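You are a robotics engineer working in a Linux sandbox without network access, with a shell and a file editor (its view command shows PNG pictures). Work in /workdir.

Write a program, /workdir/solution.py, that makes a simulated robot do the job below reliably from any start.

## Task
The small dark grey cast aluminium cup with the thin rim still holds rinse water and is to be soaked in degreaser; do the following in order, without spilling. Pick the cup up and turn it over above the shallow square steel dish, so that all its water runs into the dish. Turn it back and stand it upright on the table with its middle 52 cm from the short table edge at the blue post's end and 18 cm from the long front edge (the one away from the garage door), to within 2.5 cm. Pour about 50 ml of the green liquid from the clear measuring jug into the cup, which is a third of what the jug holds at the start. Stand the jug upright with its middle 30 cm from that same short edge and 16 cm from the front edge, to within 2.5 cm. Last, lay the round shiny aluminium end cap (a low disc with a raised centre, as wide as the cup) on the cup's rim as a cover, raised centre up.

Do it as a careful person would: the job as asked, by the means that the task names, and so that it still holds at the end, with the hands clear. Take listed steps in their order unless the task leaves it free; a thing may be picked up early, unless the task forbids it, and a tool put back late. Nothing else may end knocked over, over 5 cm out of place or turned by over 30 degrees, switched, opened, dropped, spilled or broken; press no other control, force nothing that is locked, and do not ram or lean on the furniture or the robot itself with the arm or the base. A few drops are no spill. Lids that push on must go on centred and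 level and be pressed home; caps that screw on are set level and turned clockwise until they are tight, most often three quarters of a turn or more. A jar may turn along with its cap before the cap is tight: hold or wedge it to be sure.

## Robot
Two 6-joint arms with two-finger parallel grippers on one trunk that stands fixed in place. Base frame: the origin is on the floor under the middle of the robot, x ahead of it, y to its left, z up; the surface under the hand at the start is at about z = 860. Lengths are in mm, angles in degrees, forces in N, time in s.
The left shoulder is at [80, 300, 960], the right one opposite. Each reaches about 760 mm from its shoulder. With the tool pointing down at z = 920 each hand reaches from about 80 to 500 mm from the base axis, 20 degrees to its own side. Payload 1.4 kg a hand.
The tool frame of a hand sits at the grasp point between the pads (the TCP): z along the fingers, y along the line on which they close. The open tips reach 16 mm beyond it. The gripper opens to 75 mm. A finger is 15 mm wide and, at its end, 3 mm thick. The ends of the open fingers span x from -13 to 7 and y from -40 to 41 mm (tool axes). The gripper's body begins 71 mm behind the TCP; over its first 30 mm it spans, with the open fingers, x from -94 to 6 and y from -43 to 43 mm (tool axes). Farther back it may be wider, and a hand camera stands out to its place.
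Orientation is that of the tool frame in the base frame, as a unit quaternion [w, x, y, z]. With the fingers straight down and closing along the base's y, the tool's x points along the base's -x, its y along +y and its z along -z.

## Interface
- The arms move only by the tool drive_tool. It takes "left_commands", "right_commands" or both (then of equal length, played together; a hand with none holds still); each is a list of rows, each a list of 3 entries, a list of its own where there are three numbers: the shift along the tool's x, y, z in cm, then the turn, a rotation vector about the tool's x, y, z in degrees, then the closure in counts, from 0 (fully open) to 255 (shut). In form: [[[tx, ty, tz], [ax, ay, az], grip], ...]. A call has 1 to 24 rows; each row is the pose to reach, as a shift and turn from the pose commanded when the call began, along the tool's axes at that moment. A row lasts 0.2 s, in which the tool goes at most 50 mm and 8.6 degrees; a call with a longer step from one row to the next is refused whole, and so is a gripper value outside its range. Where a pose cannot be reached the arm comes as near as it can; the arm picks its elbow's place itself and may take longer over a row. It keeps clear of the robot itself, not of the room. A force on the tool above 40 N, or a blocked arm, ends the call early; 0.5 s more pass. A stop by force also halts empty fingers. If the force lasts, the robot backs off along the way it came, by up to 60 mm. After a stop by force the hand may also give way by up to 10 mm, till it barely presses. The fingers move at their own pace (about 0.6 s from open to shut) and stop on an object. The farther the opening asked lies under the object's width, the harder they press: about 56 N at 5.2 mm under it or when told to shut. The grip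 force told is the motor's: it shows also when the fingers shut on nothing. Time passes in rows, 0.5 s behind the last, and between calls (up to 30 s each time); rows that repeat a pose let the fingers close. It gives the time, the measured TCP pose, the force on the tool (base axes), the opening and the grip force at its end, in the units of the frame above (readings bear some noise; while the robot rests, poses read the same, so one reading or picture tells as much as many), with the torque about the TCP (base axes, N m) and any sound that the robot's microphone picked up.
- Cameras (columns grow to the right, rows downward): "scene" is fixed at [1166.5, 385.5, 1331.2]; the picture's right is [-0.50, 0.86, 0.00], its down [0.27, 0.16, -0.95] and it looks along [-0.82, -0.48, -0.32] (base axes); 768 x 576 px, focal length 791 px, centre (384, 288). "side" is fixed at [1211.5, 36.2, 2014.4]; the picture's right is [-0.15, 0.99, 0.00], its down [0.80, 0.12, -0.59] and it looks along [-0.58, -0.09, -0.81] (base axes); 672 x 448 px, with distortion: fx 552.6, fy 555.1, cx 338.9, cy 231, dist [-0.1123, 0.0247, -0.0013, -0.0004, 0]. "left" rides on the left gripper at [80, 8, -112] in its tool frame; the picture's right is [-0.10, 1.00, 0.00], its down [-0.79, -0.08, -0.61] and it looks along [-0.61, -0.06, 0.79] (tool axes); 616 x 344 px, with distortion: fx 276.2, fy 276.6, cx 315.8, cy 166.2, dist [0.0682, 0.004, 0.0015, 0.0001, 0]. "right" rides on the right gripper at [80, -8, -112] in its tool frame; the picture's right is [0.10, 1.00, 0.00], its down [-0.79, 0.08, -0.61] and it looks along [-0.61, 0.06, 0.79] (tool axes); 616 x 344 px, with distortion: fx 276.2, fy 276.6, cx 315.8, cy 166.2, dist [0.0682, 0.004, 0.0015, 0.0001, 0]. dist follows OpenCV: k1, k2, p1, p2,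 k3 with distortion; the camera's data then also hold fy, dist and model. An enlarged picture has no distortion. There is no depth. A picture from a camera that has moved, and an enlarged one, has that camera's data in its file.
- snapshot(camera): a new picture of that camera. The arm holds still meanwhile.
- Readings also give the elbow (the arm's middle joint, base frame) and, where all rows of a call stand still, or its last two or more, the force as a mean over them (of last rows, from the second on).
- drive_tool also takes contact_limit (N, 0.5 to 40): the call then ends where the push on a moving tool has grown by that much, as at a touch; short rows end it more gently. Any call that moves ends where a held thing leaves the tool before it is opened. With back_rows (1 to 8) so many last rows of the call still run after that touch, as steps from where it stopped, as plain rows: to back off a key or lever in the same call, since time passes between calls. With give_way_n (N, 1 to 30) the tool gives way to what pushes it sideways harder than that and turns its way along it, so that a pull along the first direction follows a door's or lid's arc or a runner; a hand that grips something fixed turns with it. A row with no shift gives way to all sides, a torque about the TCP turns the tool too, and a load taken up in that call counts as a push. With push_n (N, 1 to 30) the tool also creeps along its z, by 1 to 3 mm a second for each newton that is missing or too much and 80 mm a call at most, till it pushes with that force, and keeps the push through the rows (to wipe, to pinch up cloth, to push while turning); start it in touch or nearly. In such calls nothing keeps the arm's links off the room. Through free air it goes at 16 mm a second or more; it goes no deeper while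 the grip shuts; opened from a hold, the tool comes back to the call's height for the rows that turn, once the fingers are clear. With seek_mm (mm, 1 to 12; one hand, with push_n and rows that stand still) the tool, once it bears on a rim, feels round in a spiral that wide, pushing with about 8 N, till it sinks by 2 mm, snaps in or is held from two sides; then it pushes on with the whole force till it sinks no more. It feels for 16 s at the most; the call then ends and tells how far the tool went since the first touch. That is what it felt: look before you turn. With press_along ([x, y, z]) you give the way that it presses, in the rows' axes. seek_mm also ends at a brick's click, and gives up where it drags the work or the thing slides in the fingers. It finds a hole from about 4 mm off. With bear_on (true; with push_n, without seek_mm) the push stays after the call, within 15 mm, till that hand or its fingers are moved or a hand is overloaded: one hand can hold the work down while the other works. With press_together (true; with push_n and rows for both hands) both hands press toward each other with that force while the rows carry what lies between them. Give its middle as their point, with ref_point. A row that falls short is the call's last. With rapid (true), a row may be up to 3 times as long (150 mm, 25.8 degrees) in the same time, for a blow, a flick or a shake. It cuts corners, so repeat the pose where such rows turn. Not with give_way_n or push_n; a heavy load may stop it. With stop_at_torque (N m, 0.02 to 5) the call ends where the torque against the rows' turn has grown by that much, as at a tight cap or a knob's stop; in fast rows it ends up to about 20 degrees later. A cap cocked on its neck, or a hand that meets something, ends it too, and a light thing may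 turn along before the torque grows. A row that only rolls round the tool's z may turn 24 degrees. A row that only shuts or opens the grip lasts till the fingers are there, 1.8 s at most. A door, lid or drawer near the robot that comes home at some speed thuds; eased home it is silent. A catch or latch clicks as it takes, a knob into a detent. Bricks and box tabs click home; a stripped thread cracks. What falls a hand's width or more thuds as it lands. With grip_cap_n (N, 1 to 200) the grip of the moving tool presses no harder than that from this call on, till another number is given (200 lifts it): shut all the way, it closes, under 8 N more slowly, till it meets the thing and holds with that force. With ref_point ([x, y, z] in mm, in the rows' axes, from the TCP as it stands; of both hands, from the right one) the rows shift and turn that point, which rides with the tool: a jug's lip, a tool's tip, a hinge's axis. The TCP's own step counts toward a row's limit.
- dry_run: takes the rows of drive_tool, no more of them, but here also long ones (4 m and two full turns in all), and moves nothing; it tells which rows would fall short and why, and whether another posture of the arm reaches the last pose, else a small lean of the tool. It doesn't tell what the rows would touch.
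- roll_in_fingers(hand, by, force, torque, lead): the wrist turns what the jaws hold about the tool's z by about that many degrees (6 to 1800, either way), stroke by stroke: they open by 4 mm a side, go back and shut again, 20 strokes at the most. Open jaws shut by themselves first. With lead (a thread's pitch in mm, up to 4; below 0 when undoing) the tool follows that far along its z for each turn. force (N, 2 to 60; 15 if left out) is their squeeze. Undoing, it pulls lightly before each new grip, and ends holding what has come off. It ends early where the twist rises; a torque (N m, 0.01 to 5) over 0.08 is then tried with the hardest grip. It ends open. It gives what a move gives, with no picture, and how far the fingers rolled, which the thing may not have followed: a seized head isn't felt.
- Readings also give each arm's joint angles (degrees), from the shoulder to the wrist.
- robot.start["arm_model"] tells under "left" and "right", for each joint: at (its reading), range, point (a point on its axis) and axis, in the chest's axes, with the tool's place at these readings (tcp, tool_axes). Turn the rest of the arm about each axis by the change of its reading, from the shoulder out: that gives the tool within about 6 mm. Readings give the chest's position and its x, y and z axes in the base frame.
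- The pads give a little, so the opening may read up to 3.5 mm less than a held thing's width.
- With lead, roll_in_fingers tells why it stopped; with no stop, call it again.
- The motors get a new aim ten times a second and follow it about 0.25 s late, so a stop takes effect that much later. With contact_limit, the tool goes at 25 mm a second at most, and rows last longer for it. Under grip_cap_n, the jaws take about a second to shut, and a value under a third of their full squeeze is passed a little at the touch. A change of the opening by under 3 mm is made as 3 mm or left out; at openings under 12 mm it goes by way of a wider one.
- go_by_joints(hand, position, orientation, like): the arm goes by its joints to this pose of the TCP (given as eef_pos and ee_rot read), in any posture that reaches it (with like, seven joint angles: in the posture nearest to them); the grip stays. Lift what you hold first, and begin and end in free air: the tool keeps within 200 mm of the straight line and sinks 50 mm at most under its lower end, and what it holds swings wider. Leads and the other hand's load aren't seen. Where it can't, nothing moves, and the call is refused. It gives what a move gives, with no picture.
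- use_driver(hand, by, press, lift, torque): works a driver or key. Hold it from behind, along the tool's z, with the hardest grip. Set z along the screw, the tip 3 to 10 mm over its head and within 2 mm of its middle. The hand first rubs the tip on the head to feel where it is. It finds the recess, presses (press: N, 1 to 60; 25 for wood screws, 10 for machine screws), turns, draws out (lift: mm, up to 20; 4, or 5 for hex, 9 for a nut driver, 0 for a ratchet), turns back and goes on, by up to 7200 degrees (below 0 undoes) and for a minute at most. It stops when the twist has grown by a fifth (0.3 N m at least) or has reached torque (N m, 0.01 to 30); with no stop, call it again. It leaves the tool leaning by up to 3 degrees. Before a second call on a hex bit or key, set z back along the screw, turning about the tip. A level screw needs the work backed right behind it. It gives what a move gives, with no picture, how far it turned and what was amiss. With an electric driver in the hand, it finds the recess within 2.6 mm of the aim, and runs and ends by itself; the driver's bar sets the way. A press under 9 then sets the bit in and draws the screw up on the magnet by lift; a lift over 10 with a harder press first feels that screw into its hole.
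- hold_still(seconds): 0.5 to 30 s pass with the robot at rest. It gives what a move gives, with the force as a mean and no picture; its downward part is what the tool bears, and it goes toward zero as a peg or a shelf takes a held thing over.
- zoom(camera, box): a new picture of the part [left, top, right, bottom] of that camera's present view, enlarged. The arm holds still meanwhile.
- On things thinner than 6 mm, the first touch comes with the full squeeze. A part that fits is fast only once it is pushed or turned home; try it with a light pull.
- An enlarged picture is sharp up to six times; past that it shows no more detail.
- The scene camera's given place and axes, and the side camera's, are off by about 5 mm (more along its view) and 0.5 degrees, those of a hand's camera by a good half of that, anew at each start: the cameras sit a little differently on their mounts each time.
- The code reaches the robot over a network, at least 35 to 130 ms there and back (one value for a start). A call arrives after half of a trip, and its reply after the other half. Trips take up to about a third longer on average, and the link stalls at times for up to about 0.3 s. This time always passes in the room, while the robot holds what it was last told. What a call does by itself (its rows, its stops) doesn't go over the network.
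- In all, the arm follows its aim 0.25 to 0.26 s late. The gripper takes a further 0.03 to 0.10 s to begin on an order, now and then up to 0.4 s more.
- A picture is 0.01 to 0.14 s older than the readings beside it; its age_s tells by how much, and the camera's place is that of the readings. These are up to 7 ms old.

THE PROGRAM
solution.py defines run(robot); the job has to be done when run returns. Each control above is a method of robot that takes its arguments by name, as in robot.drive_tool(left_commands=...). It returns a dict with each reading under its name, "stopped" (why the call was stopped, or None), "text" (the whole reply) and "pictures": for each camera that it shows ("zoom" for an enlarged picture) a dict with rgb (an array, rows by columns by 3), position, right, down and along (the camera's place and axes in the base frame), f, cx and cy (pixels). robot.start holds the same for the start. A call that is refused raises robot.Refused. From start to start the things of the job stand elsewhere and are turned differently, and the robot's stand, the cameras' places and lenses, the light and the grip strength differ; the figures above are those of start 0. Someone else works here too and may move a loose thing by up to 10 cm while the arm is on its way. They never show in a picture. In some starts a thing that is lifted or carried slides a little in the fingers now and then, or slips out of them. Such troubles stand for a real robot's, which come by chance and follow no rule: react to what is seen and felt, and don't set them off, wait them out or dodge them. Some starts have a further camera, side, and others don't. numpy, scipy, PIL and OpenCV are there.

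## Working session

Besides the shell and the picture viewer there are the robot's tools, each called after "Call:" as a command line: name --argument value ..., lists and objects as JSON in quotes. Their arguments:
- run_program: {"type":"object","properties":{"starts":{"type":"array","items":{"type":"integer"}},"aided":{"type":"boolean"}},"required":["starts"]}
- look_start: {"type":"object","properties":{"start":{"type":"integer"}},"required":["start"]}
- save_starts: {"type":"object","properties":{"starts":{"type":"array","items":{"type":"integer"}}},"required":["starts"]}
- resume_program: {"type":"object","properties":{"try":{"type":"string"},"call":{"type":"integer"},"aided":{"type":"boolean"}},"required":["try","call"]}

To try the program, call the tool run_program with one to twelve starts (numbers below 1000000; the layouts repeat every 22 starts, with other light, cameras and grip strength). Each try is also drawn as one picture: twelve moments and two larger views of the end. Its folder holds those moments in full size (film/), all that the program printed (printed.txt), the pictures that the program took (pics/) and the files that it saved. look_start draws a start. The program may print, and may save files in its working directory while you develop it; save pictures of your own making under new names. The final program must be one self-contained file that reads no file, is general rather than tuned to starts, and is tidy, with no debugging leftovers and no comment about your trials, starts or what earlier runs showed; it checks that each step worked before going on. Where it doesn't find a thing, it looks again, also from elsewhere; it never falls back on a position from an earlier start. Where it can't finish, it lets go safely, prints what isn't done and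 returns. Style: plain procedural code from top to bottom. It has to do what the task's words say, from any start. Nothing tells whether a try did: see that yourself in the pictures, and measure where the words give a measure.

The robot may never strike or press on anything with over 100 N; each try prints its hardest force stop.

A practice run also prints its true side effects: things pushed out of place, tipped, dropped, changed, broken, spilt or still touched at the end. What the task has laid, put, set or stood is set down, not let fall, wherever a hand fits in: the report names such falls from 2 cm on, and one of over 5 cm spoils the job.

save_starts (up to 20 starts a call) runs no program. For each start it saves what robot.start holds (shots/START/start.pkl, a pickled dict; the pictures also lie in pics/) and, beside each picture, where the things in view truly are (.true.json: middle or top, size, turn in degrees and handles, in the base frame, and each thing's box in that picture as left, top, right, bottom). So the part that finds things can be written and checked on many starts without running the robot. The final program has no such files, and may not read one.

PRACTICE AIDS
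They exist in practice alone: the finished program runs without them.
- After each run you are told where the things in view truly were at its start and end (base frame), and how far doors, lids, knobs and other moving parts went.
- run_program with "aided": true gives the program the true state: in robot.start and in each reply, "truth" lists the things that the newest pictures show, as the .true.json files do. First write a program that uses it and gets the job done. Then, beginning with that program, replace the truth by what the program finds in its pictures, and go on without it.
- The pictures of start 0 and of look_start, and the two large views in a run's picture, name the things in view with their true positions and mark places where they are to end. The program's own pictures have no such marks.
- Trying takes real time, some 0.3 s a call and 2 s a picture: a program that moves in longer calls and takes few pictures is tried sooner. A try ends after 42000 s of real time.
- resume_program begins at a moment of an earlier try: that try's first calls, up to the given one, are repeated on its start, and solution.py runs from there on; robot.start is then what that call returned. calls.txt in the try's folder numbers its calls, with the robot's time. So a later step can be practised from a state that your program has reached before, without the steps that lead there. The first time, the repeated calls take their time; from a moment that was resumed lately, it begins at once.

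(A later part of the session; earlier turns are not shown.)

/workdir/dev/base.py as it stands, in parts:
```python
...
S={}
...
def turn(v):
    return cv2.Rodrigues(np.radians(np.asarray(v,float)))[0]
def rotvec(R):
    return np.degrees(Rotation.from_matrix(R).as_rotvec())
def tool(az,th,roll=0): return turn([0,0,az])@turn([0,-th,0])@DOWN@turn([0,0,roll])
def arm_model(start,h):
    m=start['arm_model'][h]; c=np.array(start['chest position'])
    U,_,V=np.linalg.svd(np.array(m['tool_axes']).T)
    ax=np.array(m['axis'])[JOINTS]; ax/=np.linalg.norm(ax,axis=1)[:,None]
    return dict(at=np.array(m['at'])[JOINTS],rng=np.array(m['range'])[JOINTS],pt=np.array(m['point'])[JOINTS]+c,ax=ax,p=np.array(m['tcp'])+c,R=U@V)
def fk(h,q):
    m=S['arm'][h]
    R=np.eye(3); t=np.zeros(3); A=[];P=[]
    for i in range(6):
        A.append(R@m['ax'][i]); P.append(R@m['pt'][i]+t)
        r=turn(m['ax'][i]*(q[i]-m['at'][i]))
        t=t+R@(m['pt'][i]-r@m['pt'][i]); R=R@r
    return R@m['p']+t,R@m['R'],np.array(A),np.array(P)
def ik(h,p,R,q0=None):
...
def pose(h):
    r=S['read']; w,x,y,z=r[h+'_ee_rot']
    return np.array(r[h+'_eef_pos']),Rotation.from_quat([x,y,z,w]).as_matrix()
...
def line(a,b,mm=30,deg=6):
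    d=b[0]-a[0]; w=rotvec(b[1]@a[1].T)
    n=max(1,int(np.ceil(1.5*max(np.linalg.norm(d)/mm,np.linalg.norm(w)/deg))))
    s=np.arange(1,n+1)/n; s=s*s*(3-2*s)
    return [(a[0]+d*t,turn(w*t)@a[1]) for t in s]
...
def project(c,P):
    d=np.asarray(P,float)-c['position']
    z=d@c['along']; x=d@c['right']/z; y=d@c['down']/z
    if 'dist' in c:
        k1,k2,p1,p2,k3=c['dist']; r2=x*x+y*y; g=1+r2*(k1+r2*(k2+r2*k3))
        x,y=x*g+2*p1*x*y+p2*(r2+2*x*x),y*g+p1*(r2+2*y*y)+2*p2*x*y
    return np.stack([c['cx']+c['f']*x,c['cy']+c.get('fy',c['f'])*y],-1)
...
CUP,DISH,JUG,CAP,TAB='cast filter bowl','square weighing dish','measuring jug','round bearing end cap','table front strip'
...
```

Call:
run_program --starts '[0,1,5]' --aided true

```text
start 0: the program ran to its end; ended at 12 s after 17 calls; force stops 0; side effects: none; picture: runs/004_start0/film.png
truly, at the start (base frame, mm): cast filter bowl middle [614.0, -58.0, 888.0], turned 128.0 degrees; square weighing dish middle [522.0, -298.0, 866.0], turned -68.0 degrees; table front strip top [525.0, -320.0, 860.0], turned -90.0 degrees; measuring jug middle [578.0, 94.0, 932.0], turned -90.0 degrees; round bearing end cap middle [640.0, -150.0, 868.0], turned -90.0 degrees; steel spur gear middle [725.0, -455.0, 874.0], turned -90.0 degrees; set-screw shaft collar middle [700.0, -530.0, 867.0], turned -90.0 degrees; dark v-belt sheave middle [804.0, 252.0, 872.0], turned -90.0 degrees; split coupling cover middle [810.0, 376.0, 892.0], turned -90.0 degrees; scrubbing brush middle [815.0, -465.0, 877.0], turned -8.0 degrees
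truly, at the end (base frame, mm): cast filter bowl middle [614.0, -58.0, 888.0], turned 128.0 degrees; square weighing dish middle [522.0, -298.0, 866.0], turned -68.0 degrees; table front strip top [525.0, -320.0, 860.0], turned -90.0 degrees; measuring jug middle [578.0, 94.0, 932.0], turned -90.0 degrees; round bearing end cap middle [640.0, -150.0, 868.0], turned -90.0 degrees; dark v-belt sheave middle [804.0, 252.0, 872.0], turned -90.0 degrees; steel spur gear middle [725.0, -455.0, 874.0], turned -90.0 degrees; bearing inner ring middle [821.0, 113.0, 892.0], turned to 0.0 degrees (shut 0.0, open 360.0); black pillow block bearing middle [823.0, 113.0, 893.0], turned -90.0 degrees; split coupling cover middle [810.0, 376.0, 892.0], turned -90.0 degrees; set-screw shaft collar middle [700.0, -530.0, 867.0], turned -90.0 degrees
truly, parts that move: bearing inner ring turns from 0 (shut) to 360 (open) degrees: 0 at the start, 0 to 0 on the way, 0 at the end
 left t 3.2 pos [ 395.3  301.  1087. ] err [-0.7  0.6 -3. ] [ 0.3  0.7 -0.2] q [-0.1  0.5 81.4 68.9 90.1 -0.3] F [-0.1, -0.8, -1.9] T [0.06, -0.01, 0.01] open 75.1 0.1
 right t 3.2 pos [ 398.9 -300.6 1086.9] err [ 0.4 -1.  -3.1] [-0.  1. -0.] q [-0.1  1.5 80.3 69.2 89.9 -0.1] F [3.5, -0.8, 2.5] T [-0.05, 0.06, 0.04] open 75.1 0.1
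 left t 4.8 pos [ 333.2  300.9 1100.4] err [3.2 0.9 0.4] [ 0.1 -0.5 -0.1] q [ -0.1 -10.5  87.6  74.4  90.   -0.3] F [-0.2, -2.4, -0.6] T [0.03, -0.03, 0.07] open 75.1 0.1
 right t 4.8 pos [ 332.9 -300.  1099.6] err [ 2.9  0.  -0.4] [ 0.1 -0.5  0.3] q [  0.  -10.7  87.9  74.2  89.9  -0.2] F [2.1, -1.0, 2.9] T [-0.01, 0.0, 0.08] open 75.1 0.1
 left t 7.1 pos [ 328.4  200.1 1089.6] err [-1.6  0.1 -0.4] [ 0.1 -0.2 -0.1] q [20.5 -5.7 85.3 75.2 90.2  0.2] F [-0.7, 1.6, -1.5] T [-0.02, 0.04, -0.08] open 75.1 0.0
 right t 7.1 pos [ 328.5 -199.5 1089.4] err [-1.5  0.5 -0.6] [ 0.   0.  -0.4] q [20.5 -5.5 85.1 75.3 90.3  1. ] F [0.6, 0.7, 1.6] T [-0.04, 0.04, -0.09] open 75.1 0.1
 left t 9.2 pos [ 417.9  200.4 1051.9] err [-2.1  0.4  1.9] [-0.1 -0.4 -0.1] q [15.6 24.6 56.8 86.3 90.1  0.4] F [-8.4, 2.2, -6.0] T [0.06, -0.04, -0.05] open 75.1 0.0
 right t 9.2 pos [ 419.1 -198.3 1052.5] err [-0.9  1.7  2.5] [ 0.1 -0.6  0. ] q [15.9 24.9 56.2 86.3 90.3  0.8] F [-6.4, -0.7, -6.2] T [0.03, -0.07, 0.03] open 75.1 0.0
  ! ['left hand out of reach, approached as far as the arm can: row 3 (row 3: joint 4 at its end (1 is at the shoulder); short by 21.0 mm and 2.0 degrees)', 'right hand out of reach, approached as far as the arm can: row 3 (row 3: joint 4 at its end (1 is at the shoulder); short by 22.0 mm and 2.0 degrees)']
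 left t 10.9 pos [ 434.   217.7 1048.7] err [-86.  -82.3   8.7] [ -0.1  -1.9 -12.5] q [12.4 28.2 52.1 87.7 90.1  0. ] F [-5.1, 0.8, -3.8] T [-0.01, 0.02, 0.01] open 75.1 0.0
 right t 10.9 pos [ 434.9 -216.3 1049.2] err [-85.1  83.7   9.2] [ 0.1 -2.4 12.3] q [12.7 28.  52.4 87.2 90.3  0.3] F [-6.0, -0.8, -3.7] T [0.02, -0.07, -0.01] open 75.1 0.1

start 1: the program ran to its end; ended at 12 s after 17 calls; force stops 0; side effects: none; picture: runs/004_start1/film.png
truly, at the start (base frame, mm): cast filter bowl middle [587.0, 103.0, 888.0], turned -75.0 degrees; square weighing dish middle [452.0, -132.0, 866.0], turned 89.0 degrees; table front strip top [525.0, -220.0, 860.0], turned -90.0 degrees; measuring jug middle [575.0, 340.0, 932.0], turned -90.0 degrees; round bearing end cap middle [595.0, -173.0, 868.0], turned 159.0 degrees; set-screw shaft collar middle [700.0, -430.0, 867.0], turned -90.0 degrees; steel spur gear middle [725.0, -355.0, 874.0], turned -90.0 degrees; tin with rust-guard oil middle [715.0, -545.0, 882.0], turned -90.0 degrees; dark v-belt sheave middle [804.0, 352.0, 872.0], turned -90.0 degrees; scrubbing brush middle [815.0, -365.0, 877.0], turned -8.0 degrees; bearing inner ring middle [821.0, 213.0, 892.0], turned to 0.0 degrees (shut 0.0, open 360.0); black pillow block bearing middle [823.0, 213.0, 893.0], turned -90.0 degrees; push-type grease gun middle [822.0, -455.0, 879.0], turned 2.0 degrees
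truly, at the end (base frame, mm): cast filter bowl middle [587.0, 103.0, 888.0], turned -75.0 degrees; square weighing dish middle [452.0, -132.0, 866.0], turned 89.0 degrees; table front strip top [525.0, -220.0, 860.0], turned -90.0 degrees; measuring jug middle [575.0, 340.0, 932.0], turned -90.0 degrees; round bearing end cap middle [595.0, -173.0, 868.0], turned 159.0 degrees; steel spur gear middle [725.0, -355.0, 874.0], turned -90.0 degrees; set-screw shaft collar middle [700.0, -430.0, 867.0], turned -90.0 degrees; bearing inner ring middle [821.0, 213.0, 892.0], turned to 0.0 degrees (shut 0.0, open 360.0); black pillow block bearing middle [823.0, 213.0, 893.0], turned -90.0 degrees; dark v-belt sheave middle [804.0, 352.0, 872.0], turned -90.0 degrees; scrubbing brush middle [815.0, -365.0, 877.0], turned -8.0 degrees
truly, parts that move: bearing inner ring turns from 0 (shut) to 360 (open) degrees: 0 at the start, 0 to 0 on the way, 0 at the end
 left t 3.4 pos [ 394.   299.5 1087.5] err [ 0.4 -0.4 -2.5] [ 0.1  0.8 -0.2] q [ 0.1  0.3 81.4 69.1 90.  -0.1] F [-1.1, -0.4, -1.1] T [0.0, 0.04, 0.01] open 75.1 0.0
 right t 3.4 pos [ 396.  -302.1 1087.8] err [-0.1 -0.2 -2.2] [-0.1  0.6 -0.1] q [-0.4  0.6 81.1 69.  90.  -0.2] F [-2.1, -0.5, -2.2] T [0.02, 0.0, 0.01] open 75.1 0.1
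 left t 4.9 pos [ 333.6  300.1 1100.1] err [3.6 0.1 0.1] [-0.1 -0.4 -0. ] q [ -0.1 -10.3  87.5  74.5  89.9  -0.1] F [1.7, -0.3, 3.0] T [0.04, -0.05, 0.02] open 75.1 0.0
 right t 4.9 pos [ 334.  -300.9 1100.9] err [ 4.  -0.9  0.9] [-0.1 -0.8 -0.2] q [ -0.2 -10.6  87.7  74.2  90.    0. ] F [2.3, 0.2, 2.5] T [0.0, -0.07, -0.03] open 75.1 0.0
 left t 7.2 pos [ 329.3  201.9 1090.3] err [-0.7  1.9  0.3] [-0.   0.  -0.1] q [20.  -5.4 84.9 75.5 89.9 -0.1] F [0.6, -0.8, 0.6] T [-0.02, 0.06, 0.0] open 75.1 0.1
 right t 7.2 pos [ 329.7 -201.  1089.3] err [-0.3 -1.  -0.7] [ 0.1 -0.1 -0. ] q [20.1 -5.5 85.2 75.2 90.   0.2] F [-4.5, -0.8, -5.9] T [0.02, -0.05, -0.05] open 75.1 0.1
 left t 9.2 pos [ 417.1  199.5 1052.2] err [-2.9 -0.5  2.2] [-0.  -0.2 -0.1] q [15.7 24.7 56.7 86.5 90.1  0.5] F [-5.4, 2.1, -4.3] T [0.01, 0.02, -0.03] open 75.1 0.1
 right t 9.2 pos [ 418.7 -198.8 1052.1] err [-1.3  1.2  2.1] [-0.1 -0.2  0.2] q [15.8 25.1 56.  86.6 90.2  0.5] F [-10.5, -2.4, -6.6] T [0.04, -0.03, 0.01] open 75.1 0.1
  ! ['left hand out of reach, approached as far as the arm can: row 3 (row 3: joint 4 at its end (1 is at the shoulder); short by 20.0 mm and 2.0 degrees)', 'right hand out of reach, approached as far as the arm can: row 3 (row 3: joint 4 at its end (1 is at the shoulder); short by 20.0 mm and 2.0 degrees)']
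 left t 10.7 pos [ 435.6  217.2 1049. ] err [-84.4 -82.8   9. ] [ -0.2  -2.1 -12.3] q [12.5 28.5 51.5 87.8 90.1  0. ] F [-9.9, 2.3, -6.4] T [-0.01, -0.06, -0.03] open 75.1 0.1
 right t 10.7 pos [ 435.5 -217.3 1049.1] err [-84.5  82.7   9.1] [ 0.2 -2.2 12.2] q [12.4 28.4 51.8 87.6 90.   0.1] F [-8.9, -0.3, -6.4] T [0.02, -0.07, -0.07] open 75.1 0.1

start 5: the program ran to its end; ended at 10 s after 17 calls; force stops 0; side effects: none; picture: runs/004_start5/film.png
truly, at the start (base frame, mm): cast filter bowl middle [489.0, -40.0, 888.0], turned 76.0 degrees; square weighing dish middle [477.0, -182.0, 866.0], turned -62.0 degrees; table front strip top [525.0, -270.0, 860.0], turned -90.0 degrees; measuring jug middle [536.0, 221.0, 932.0], turned -90.0 degrees; round bearing end cap middle [621.0, -154.0, 868.0], turned -6.0 degrees; steel spur gear middle [725.0, -405.0, 874.0], turned -90.0 degrees; set-screw shaft collar middle [700.0, -480.0, 867.0], turned -90.0 degrees; tin with rust-guard oil middle [715.0, -595.0, 882.0], turned -90.0 degrees; scrubbing brush middle [815.0, -415.0, 877.0], turned -8.0 degrees
truly, at the end (base frame, mm): cast filter bowl middle [489.0, -40.0, 888.0], turned 76.0 degrees; square weighing dish middle [477.0, -182.0, 866.0], turned -62.0 degrees; table front strip top [525.0, -270.0, 860.0], turned -90.0 degrees; measuring jug middle [536.0, 221.0, 932.0], turned -90.0 degrees; round bearing end cap middle [621.0, -154.0, 868.0], turned -6.0 degrees; steel spur gear middle [725.0, -405.0, 874.0], turned -90.0 degrees; set-screw shaft collar middle [700.0, -480.0, 867.0], turned -90.0 degrees; bearing inner ring middle [821.0, 163.0, 892.0], turned to 0.0 degrees (shut 0.0, open 360.0); dark v-belt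 sheave middle [804.0, 302.0, 872.0], turned -90.0 degrees; black pillow block bearing middle [823.0, 163.0, 893.0], turned -90.0 degrees
truly, parts that move: bearing inner ring turns from 0 (shut) to 360 (open) degrees: 0 at the start, 0 to 0 on the way, 0 at the end
 left t 3.2 pos [ 303.6  300.4 1085.6] err [-1.7 -0.3 -4.4] [-0.1  1.2 -0.1] q [ -0.2 -18.2  96.9  72.4  89.8  -0.2] F [0.1, -0.3, -2.0] T [0.0, 0.0, -0.01] open 75.0 0.0
 right t 3.2 pos [ 397.5 -300.6 1086.2] err [ 0.   0.  -3.8] [0.1 1.1 0.1] q [-0.2  1.3 80.7 69.2 89.8 -0.3] F [2.0, -1.0, 0.6] T [0.02, 0.04, 0.02] open 75.0 0.0
 left t 4.5 pos [ 329.5  300.7 1098. ] err [-0.5  0.7 -2. ] [-0.  -0.1  0. ] q [ -0.2 -11.1  88.6  74.4  89.9  -0.1] F [-3.4, 1.1, -3.7] T [0.02, -0.06, 0.02] open 75.0 0.0
 right t 4.5 pos [ 333.5 -300.1 1098.9] err [ 3.5 -0.1 -1.1] [-0.1 -0.4  0.2] q [  0.  -10.6  88.   74.1  89.9  -0.2] F [3.5, -0.9, 3.7] T [0.01, -0.02, 0.01] open 75.0 0.0
 left t 6.4 pos [ 328.9  200.7 1089.7] err [-1.1  0.7 -0.3] [ 0.1 -0.1  0.2] q [20.4 -5.6 85.2 75.3 90.3  0.5] F [-2.4, 2.4, -2.2] T [-0.02, 0.0, -0.06] open 75.0 0.0
 right t 6.4 pos [ 329.8 -201.6 1089.1] err [-0.2 -1.6 -0.9] [ 0.1 -0.2 -0.3] q [20.  -5.5 85.3 75.1 90.1  0.3] F [-1.8, -0.1, -2.2] T [-0.02, -0.01, -0.03] open 75.0 0.2
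 left t 8.3 pos [ 419.5  199.5 1050.8] err [-0.5 -0.5  0.8] [-0.1 -0.3 -0. ] q [15.6 25.  56.4 86.2 90.1  0.6] F [-9.0, 2.4, -6.8] T [-0.05, -0.04, -0.01] open 75.0 0.1
 right t 8.3 pos [ 418.7 -198.  1050. ] err [-1.3  2.   0. ] [ 0.3 -0.4  0.4] q [15.7 24.8 56.9 85.9 89.9  0.4] F [-4.8, -0.4, -3.0] T [0.02, -0.02, 0.07] open 75.0 0.0
  ! ['left hand out of reach, approached as far as the arm can: row 3 (row 3: joint 4 at its end (1 is at the shoulder); short by 21.0 mm and 2.0 degrees)', 'right hand out of reach, approached as far as the arm can: row 3 (row 3: joint 4 at its end (1 is at the shoulder); short by 20.0 mm and 2.0 degrees)']
 left t 9.5 pos [ 434.7  216.7 1048.9] err [-85.3 -83.3   8.9] [ -0.2  -2.  -12.2] q [12.6 28.4 51.8 87.8 90.1  0.3] F [-6.0, 0.8, -3.3] T [-0.01, -0.03, 0.03] open 75.0 0.0
 right t 9.5 pos [ 435.9 -216.1 1048.4] err [-84.1  83.9   8.4] [ 0.4 -2.4 12.6] q [12.5 28.3 52.  87.3 89.8  0. ] F [-6.5, -1.3, -4.2] T [-0.03, -0.01, -0.03] open 75.0 0.1
```

```bash
cd /workdir; cat > dev/tile.py <<'E'
import sys,pickle,cv2,numpy as np
def tile(ims,n,out,w=None):
    if w: ims=[cv2.resize(i,(w,int(round(i.shape[0]*w/i.shape[1]))),interpolation=cv2.INTER_AREA) for i in ims]
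    H=max(i.shape[0] for i in ims);W=max(i.shape[1] for i in ims)
    ims=[np.pad(i if i.ndim==3 else np.dstack([i]*3),((0,H-i.shape[0]),(0,W-i.shape[1]),(0,0))) for i in ims]
    while len(ims)%n: ims.append(np.zeros_like(ims[0]))
    cv2.imwrite(out,np.vstack([np.hstack(ims[k:k+n]) for k in range(0,len(ims),n)])[:,:,::-1])
if __name__=='__main__':
    L=pickle.load(open(sys.argv[1]+'/log.pkl','rb'))['log']
    if len(sys.argv)==2: print([(i,l['tag'],l['cam']) for i,l in enumerate(L)]); sys.exit()
    n=int(sys.argv[2]); w=int(sys.argv[3]); ims=[]
    for a in sys.argv[4:]:
        for i,l in enumerate(L):
            if a==str(i) or a==l['tag']:
                im=l['pic']['rgb'].copy(); cv2.putText(im,f"{i} {l['tag']}",(4,18),0,0.6,(255,0,0),2); ims.append(im)
    tile(ims,n,'/tmp/a.png',w)
E
python3 dev/tile.py runs/004_start0 2 616 10 11; cp /tmp/a.png /tmp/b.png;python3 dev/tile.py runs/004_start0 2 616 0 1 2 3 4 5; python3 -c "
import pickle
L=pickle.load(open('runs/004_start0/log.pkl','rb'))['log']
print([(t['name'],t.get('box')) for t in L[3]['truth']])"
```

```text
[('cast filter bowl', None), ('square weighing dish', None), ('table front strip', None), ('measuring jug', None), ('round bearing end cap', None)]
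```

View /tmp/a.png

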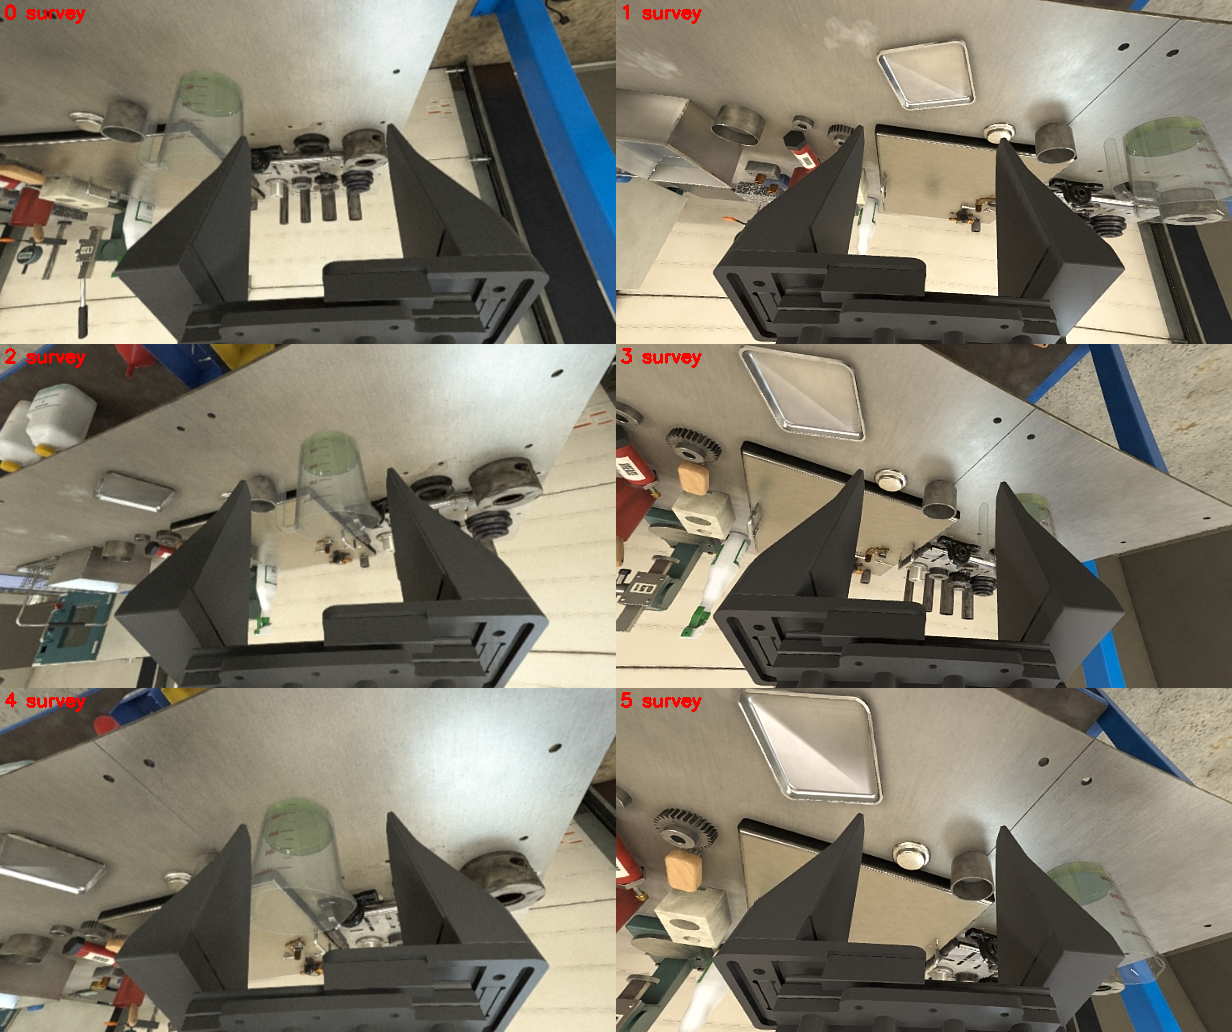

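View /tmp/b.png

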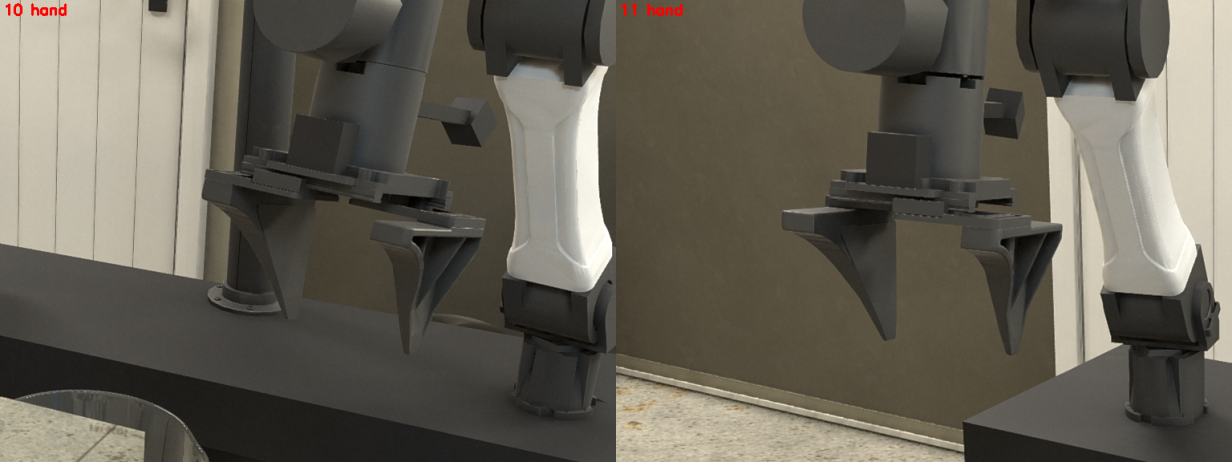

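```bash
cd /workdir; cat > dev/ortho.py <<'E'
import sys; sys.path.insert(0,'/workdir/dev')
from base import *
from tile import tile
def ortho(c,x0,x1,y0,y1,res=2,z=860):
    X,Y=np.meshgrid(np.arange(x1,x0,-res),np.arange(y1,y0,-res),indexing='ij')
    P=np.dstack([X,Y,np.full(X.shape,z)]); uv=project(c,P).astype(np.float32)
    uv[(P-c['position'])@c['along']<20]=-10
    return cv2.remap(c['rgb'],uv[...,0],uv[...,1],cv2.INTER_LINEAR)
def overlay(im,T,x1,y1,res):
    f=lambda x,y:(int(round((y1-y)/res)),int(round((x1-x)/res)))
    t=T[TAB]['top']; fx,sy=t[0]-135,t[1]+790
    cv2.line(im,f(fx,-900),f(fx,sy),(255,0,0),1);cv2.line(im,f(fx,sy),f(1500,sy),(255,0,0),1)
    for n,r in((CUP,31),(CAP,31),(JUG,47)):
        c=T[n]['centre']; cv2.circle(im,f(*c[:2]),int(r/res),(255,0,0),1)
    c=T[DISH]['centre'];a=np.radians(T[DISH]['yaw']+45+90*np.arange(4))
    cv2.polylines(im,[np.array([f(c[0]+85*np.cos(b),c[1]+85*np.sin(b)) for b in a])],True,(255,0,0),1)
if __name__=='__main__':
    ims=[]
    for d in sys.argv[1].split(','):
        D=pickle.load(open(d+'/log.pkl','rb'))
        for i in map(int,sys.argv[2:]):
            im=ortho(D['log'][i]['pic'],300,800,-520,620,2.2); overlay(im,D['truth'],800,620,2.2); ims.append(im)
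    tile(ims,3,'/tmp/a.png')
E
python3 dev/ortho.py runs/004_start0,runs/004_start1 0 2 4 1 3 5 ; python3 - <<'E'
import sys; sys.path.insert(0,'/workdir/dev')
from base import *
D=pickle.load(open('/workdir/runs/004_start0/log.pkl','rb'))
for i,pts in ((0,[(245,136,-37.5),(391,124,37.5),(251,150,-37.5),(386,140,37.5),(248,298,-37.5),(402,256,37.5)]),(1,[(244,125,-37.5),(387,137,37.5)])):
    l=D['log'][i]; c=l['pic']; h=l['cam']; S['read']=l['read']; p,R=pose(h)
    for u,v,y in pts:
        K=np.array([[c['f'],0,c['cx']],[0,c['fy'],c['cy']],[0,0,1]])
        x=cv2.undistortPoints(np.array([[[u,v]]],float),K,c['dist']).ravel()
        d=R.T@(c['along']+x[0]*c['right']+x[1]*c['down']); o=R.T@(c['position']-p)
        print(h,u,v,(o+d*(y-o[1])/d[1]).round(1))
E
```

```text
left 245 136 [  6.9 -37.5  13.3]
left 391 124 [ 8.9 37.5  9.2]
left 251 150 [ -4.  -37.5  16. ]
left 386 140 [-5.6 37.5 17.3]
left 248 298 [-47.1 -37.5 -44.9]
left 402 256 [-42.2  37.5 -30.6]
right 244 125 [ 10.  -37.5   6.1]
right 387 137 [ 2.1 37.5 19.7]
```

View /tmp/a.png

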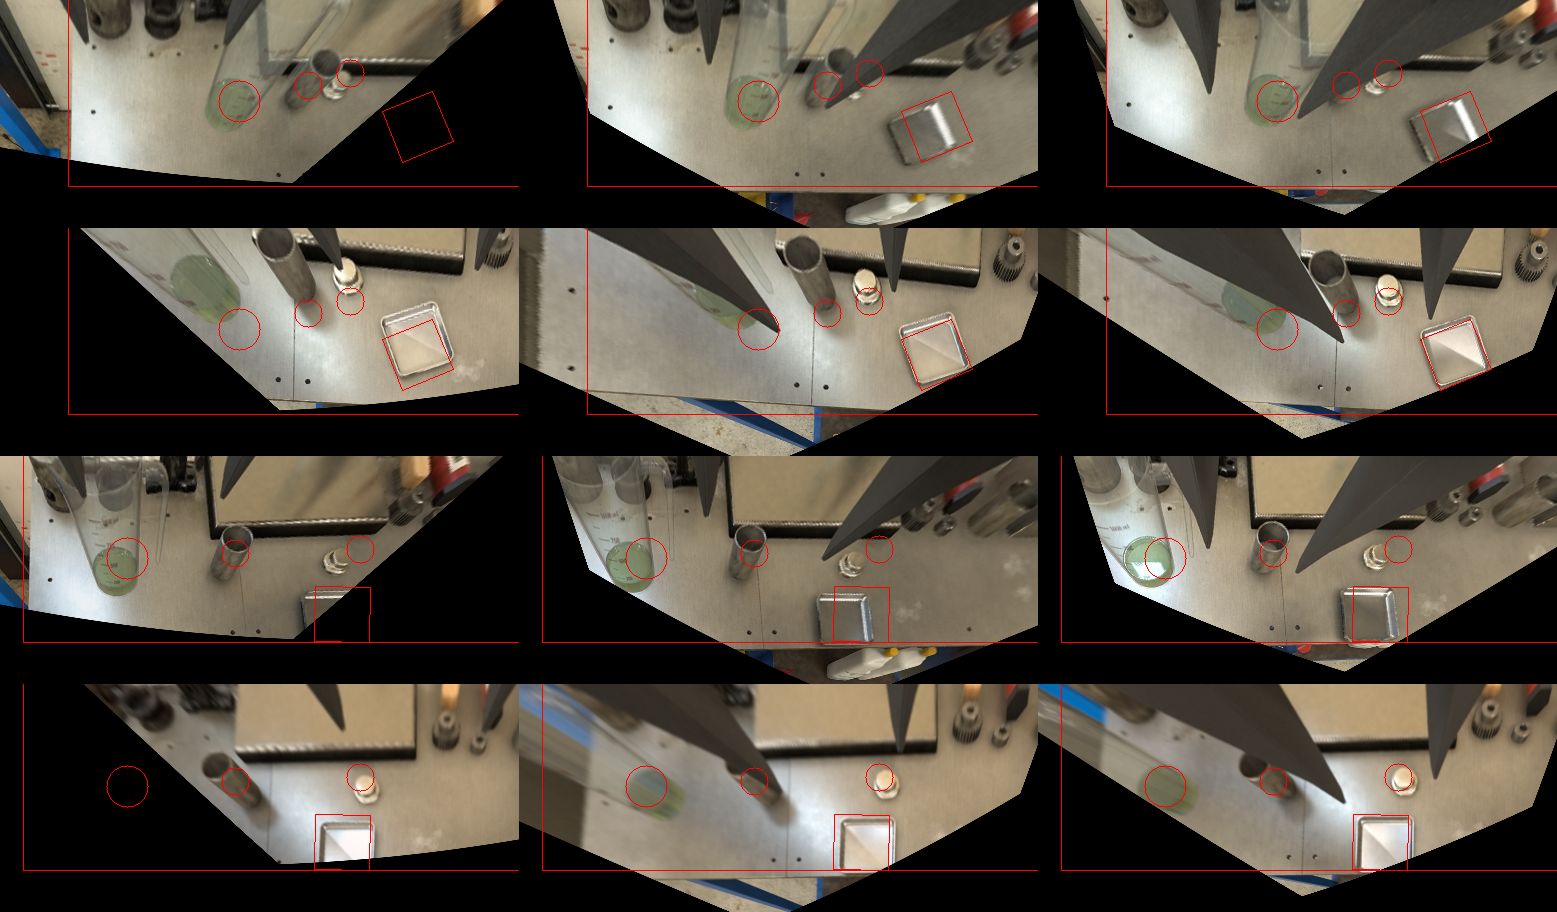

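```bash
cd /workdir; python3 -c "import cv2,scipy,numpy;print(cv2.__version__,scipy.__version__,numpy.__version__)"; cat > dev/manh.py <<'E'
import sys; sys.path.insert(0,'/workdir/dev')
from ortho import *
def rays(c,uv):
    uv=np.asarray(uv,float).reshape(-1,2)
    x=(uv-[c['cx'],c['cy']])/[c['f'],c.get('fy',c['f'])]
    if 'dist' in c:
        x=cv2.undistortPoints(x[:,None],np.eye(3),np.asarray(c['dist'],float))[:,0]
    d=c['along']+x[:,:1]*c['right']+x[:,1:]*c['down']
    return d/np.linalg.norm(d,axis=1)[:,None]
def turned(c,w,shift=0):
    R=turn(w); return dict(c,right=R@c['right'],down=R@c['down'],along=R@c['along'],position=c['position']+shift)
def hand_mask(c):
    H,W=c['rgb'].shape[:2]; m=np.zeros((H,W),np.uint8)
    cv2.fillPoly(m,[np.array([(240,118),(258,125),(260,250),(378,250),(378,120),(395,115),(440,175),(560,255),(555,344),(130,344),(90,268),(170,195)])],1)
    return m
def segments(c,mask=None):
    g=cv2.cvtColor(c['rgb'],cv2.COLOR_RGB2GRAY)
    s=cv2.createLineSegmentDetector(cv2.LSD_REFINE_STD,1.0 if False else 0.8).detect(g)[0].reshape(-1,4)
    L=np.hypot(s[:,0]-s[:,2],s[:,1]-s[:,3]); ok=L>15
    H,W=g.shape
    if mask is not None:
        m=(s[:,:2]+s[:,2:])/2
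        ok&=mask[np.clip(m[:,1].astype(int),0,H-1),np.clip(m[:,0].astype(int),0,W-1)]==0
    return s[ok],L[ok]
def manhattan(c,mask=None,prior=3.0):
    s,L=segments(c,mask)
    a,b=rays(c,s[:,:2]),rays(c,s[:,2:]); n=np.cross(a,b); ang=np.linalg.norm(n,axis=1); n/=ang[:,None]
    mid=a+b; mid/=np.linalg.norm(mid,axis=1)[:,None]
    sig=np.hypot(np.radians(0.25),0.5/L*np.sqrt(20/L))
    g=np.arange(-7,7.1,0.7); W=np.stack(np.meshgrid(g,g,g),-1).reshape(-1,3); W=W[np.linalg.norm(W,axis=1)<9]
    Rs=Rotation.from_rotvec(np.radians(W)).as_matrix()
    e=np.abs(np.einsum('kij,nj->kni',Rs,n)).min(2)
    sc=(np.exp(-0.5*(e/np.hypot(sig,0.008))**2)*np.sqrt(L)).sum(1)-((W/prior)**2).sum(1)*1.0
    w=W[sc.argmax()]
    for it in range(12):
        m=n@turn(w).T; k=np.abs(m).argmin(1); E=np.eye(3)[k]; r=(m*E).sum(1)
        sg=sig*np.sqrt(1-np.minimum(((mid@turn(w).T)*E).sum(1)**2,0.8))
        wt=1/sg**2/(1+(r/(sg*(2 if it<4 else 1.5)))**2)**2
        J=np.cross(m,E)
        Hs=(J*wt[:,None]).T@J+np.eye(3)/np.radians(prior)**2
        d=np.linalg.solve(Hs,-(J*wt[:,None]).T@r-np.radians(w)/np.radians(prior)**2)
        w=rotvec(turn(np.degrees(d))@turn(w))
    return w,np.degrees(np.sqrt(np.diag(np.linalg.inv(Hs)))),s,k,np.abs(r)<2*sg
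if __name__=='__main__':
    ims=[];dbg=[]
    for d in sys.argv[1].split(','):
        D=pickle.load(open(d+'/log.pkl','rb'))
        for i in map(int,sys.argv[2:]):
            l=D['log'][i];c=l['pic']
            w,sd,s,k,ok=manhattan(c,hand_mask(c) if l['cam'] in('left','right') else None); print(i,w.round(1),sd.round(2),np.bincount(k[ok],minlength=3))
            im=ortho(turned(c,w),300,800,-520,620,2.2); overlay(im,D['truth'],800,620,2.2); ims.append(im)
            im=c['rgb'].copy()
            for a,kk,o in zip(s,k,ok): cv2.line(im,tuple(a[:2].astype(int)),tuple(a[2:].astype(int)),[(255,0,0),(0,255,0),(0,0,255)][kk] if o else (255,255,0),1)
            dbg.append(im)
    tile(ims,3,'/tmp/a.png');tile(dbg[:4],2,'/tmp/b.png')
E
python3 dev/manh.py runs/004_start0,runs/004_start1 0 2 4 1 3 5
```

```text
4.12.0 1.16.1 2.3.5
0 [-0.5 -2.5  0. ] [0.1  0.18 0.21] [12 23 39]
2 [-1.2 -2.1 -0.2] [0.14 0.2  0.15] [24 24 10]
4 [-1.3 -2.2 -0.7] [0.16 0.2  0.16] [12 20  7]
1 [-2.1  1.5  2.1] [0.12 0.17 0.14] [11 21  8]
3 [-2.7  0.7  2.3] [0.12 0.11 0.1 ] [17 26 18]
5 [-1.8  0.8  3. ] [0.17 0.13 0.12] [11 20 18]
0 [-0.2 -4.3 -2.3] [0.08 0.12 0.14] [19 24 41]
2 [-1.7 -3.9 -1.6] [0.12 0.14 0.13] [21 37 14]
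4 [-3.9 -3.7 -2.1] [0.17 0.2  0.14] [13 23  9]
1 [ 0.9 -2.5  0.2] [0.12 0.14 0.14] [18 26 23]
3 [ 2.2 -2.2  0.8] [0.16 0.12 0.14] [14 28 19]
5 [ 2.1 -1.9  0.6] [0.24 0.16 0.13] [12 22  9]
```

View /tmp/a.png

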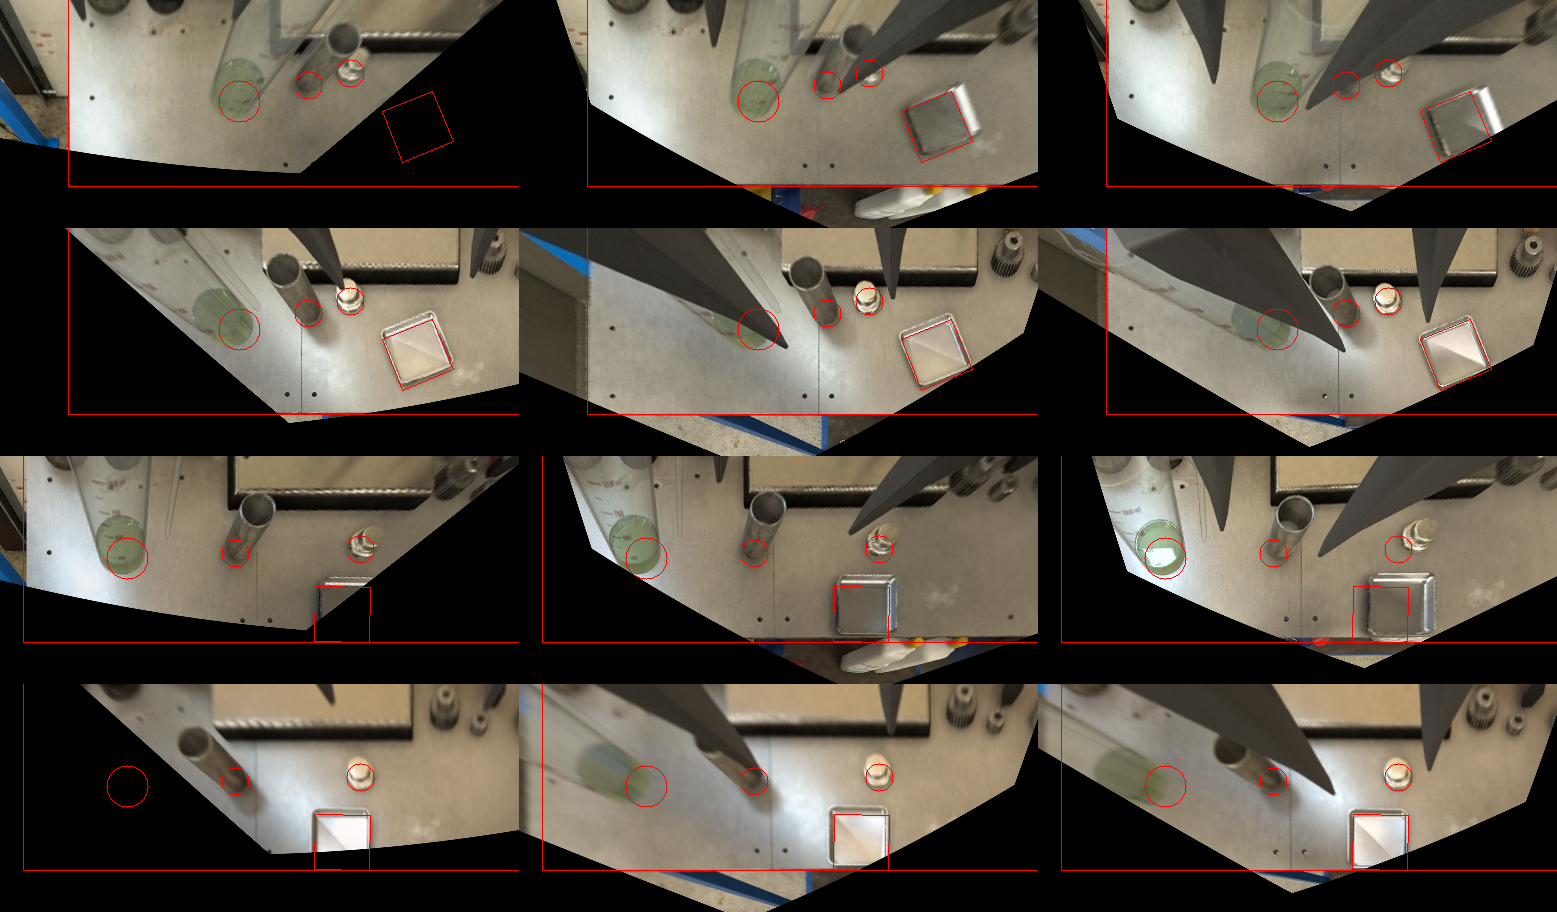

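```bash
cd /workdir; cat > dev/search1.py <<'E'
import sys; sys.path.insert(0,'/workdir/dev')
from base import *
st=pickle.load(open('/workdir/shots/0/start.pkl','rb'))
S['arm']={h:arm_model(st,h) for h in('left','right')}
h='right'; m=S['arm'][h]
HAND=np.array([[7,37,16,3],[7,-37,16,3],[6,60,-71,5],[6,-60,-71,5],[-94,60,-75,5],[-94,-60,-75,5],[80,-8,-112,18],[-44,0,-130,35],[-44,0,-180,35]])
def low(q):
    p,R,A,P=fk(h,q)
    z=(HAND[:,:3]@R.T+p)[:,2]-HAND[:,3]
    return min(z.min(),P[4][2]-45,P[3][2]-45)-860
for dish in ([452,-132],[567,-396],[630,-197]):
  az0=np.degrees(np.arctan2(dish[1]+300,dish[0]-60))
  res=[]
  for psi in (-60,-45,-30,0,30,45,60):
    for al in range(-100,101,20):
      Rg=tool(0,50); u=turn([0,0,psi])@[1,0,0]; axis=np.cross([0,0,1],u)
      lip=u*30+[0,0,15]
      q=m['at'].copy()
      for a in np.linspace(0,al,5): q,e=ik(h,np.array([*dish,930.]),tool(az0+a,50),q)
      mx=-1;lo=999;mg=999;hs=[]
      for tau in range(0,181,10):
        Rc=turn([0,0,az0+al])@turn(axis*tau)
        H=np.interp(tau,[0,60,90,110,130,150,180],[90,70,45,60,95,125,160])
        p=np.array([*dish,860+H])-Rc@lip
        q,e=ik(h,p,Rc@Rg,q)
        g=np.minimum(q-m['rng'][:,0],m['rng'][:,1]-q).min()
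        if e>1 or g<2 or low(q)<15: break
        mx=tau;qq=q.round()
      if mx>=120: res.append((mx,psi,al,qq.tolist(),round(e),round(low(q))))
  print(dish)
  for r in sorted(res)[::-1][:9]: print('  ',r)
E
python3 dev/search1.py
```

```text
[452, -132]
   (130, 30, 60, [48.0, 46.0, 84.0, 68.0, 174.0, -50.0], 249, -11)
   (130, -30, -60, [-1.0, 46.0, 84.0, 68.0, 6.0, 50.0], 249, -11)
[567, -396]
   (130, 30, 60, [9.0, 53.0, 72.0, 31.0, 174.0, -92.0], 318, -25)
   (130, -30, -60, [-31.0, 53.0, 72.0, 30.0, 6.0, 92.0], 318, -25)
[630, -197]
```

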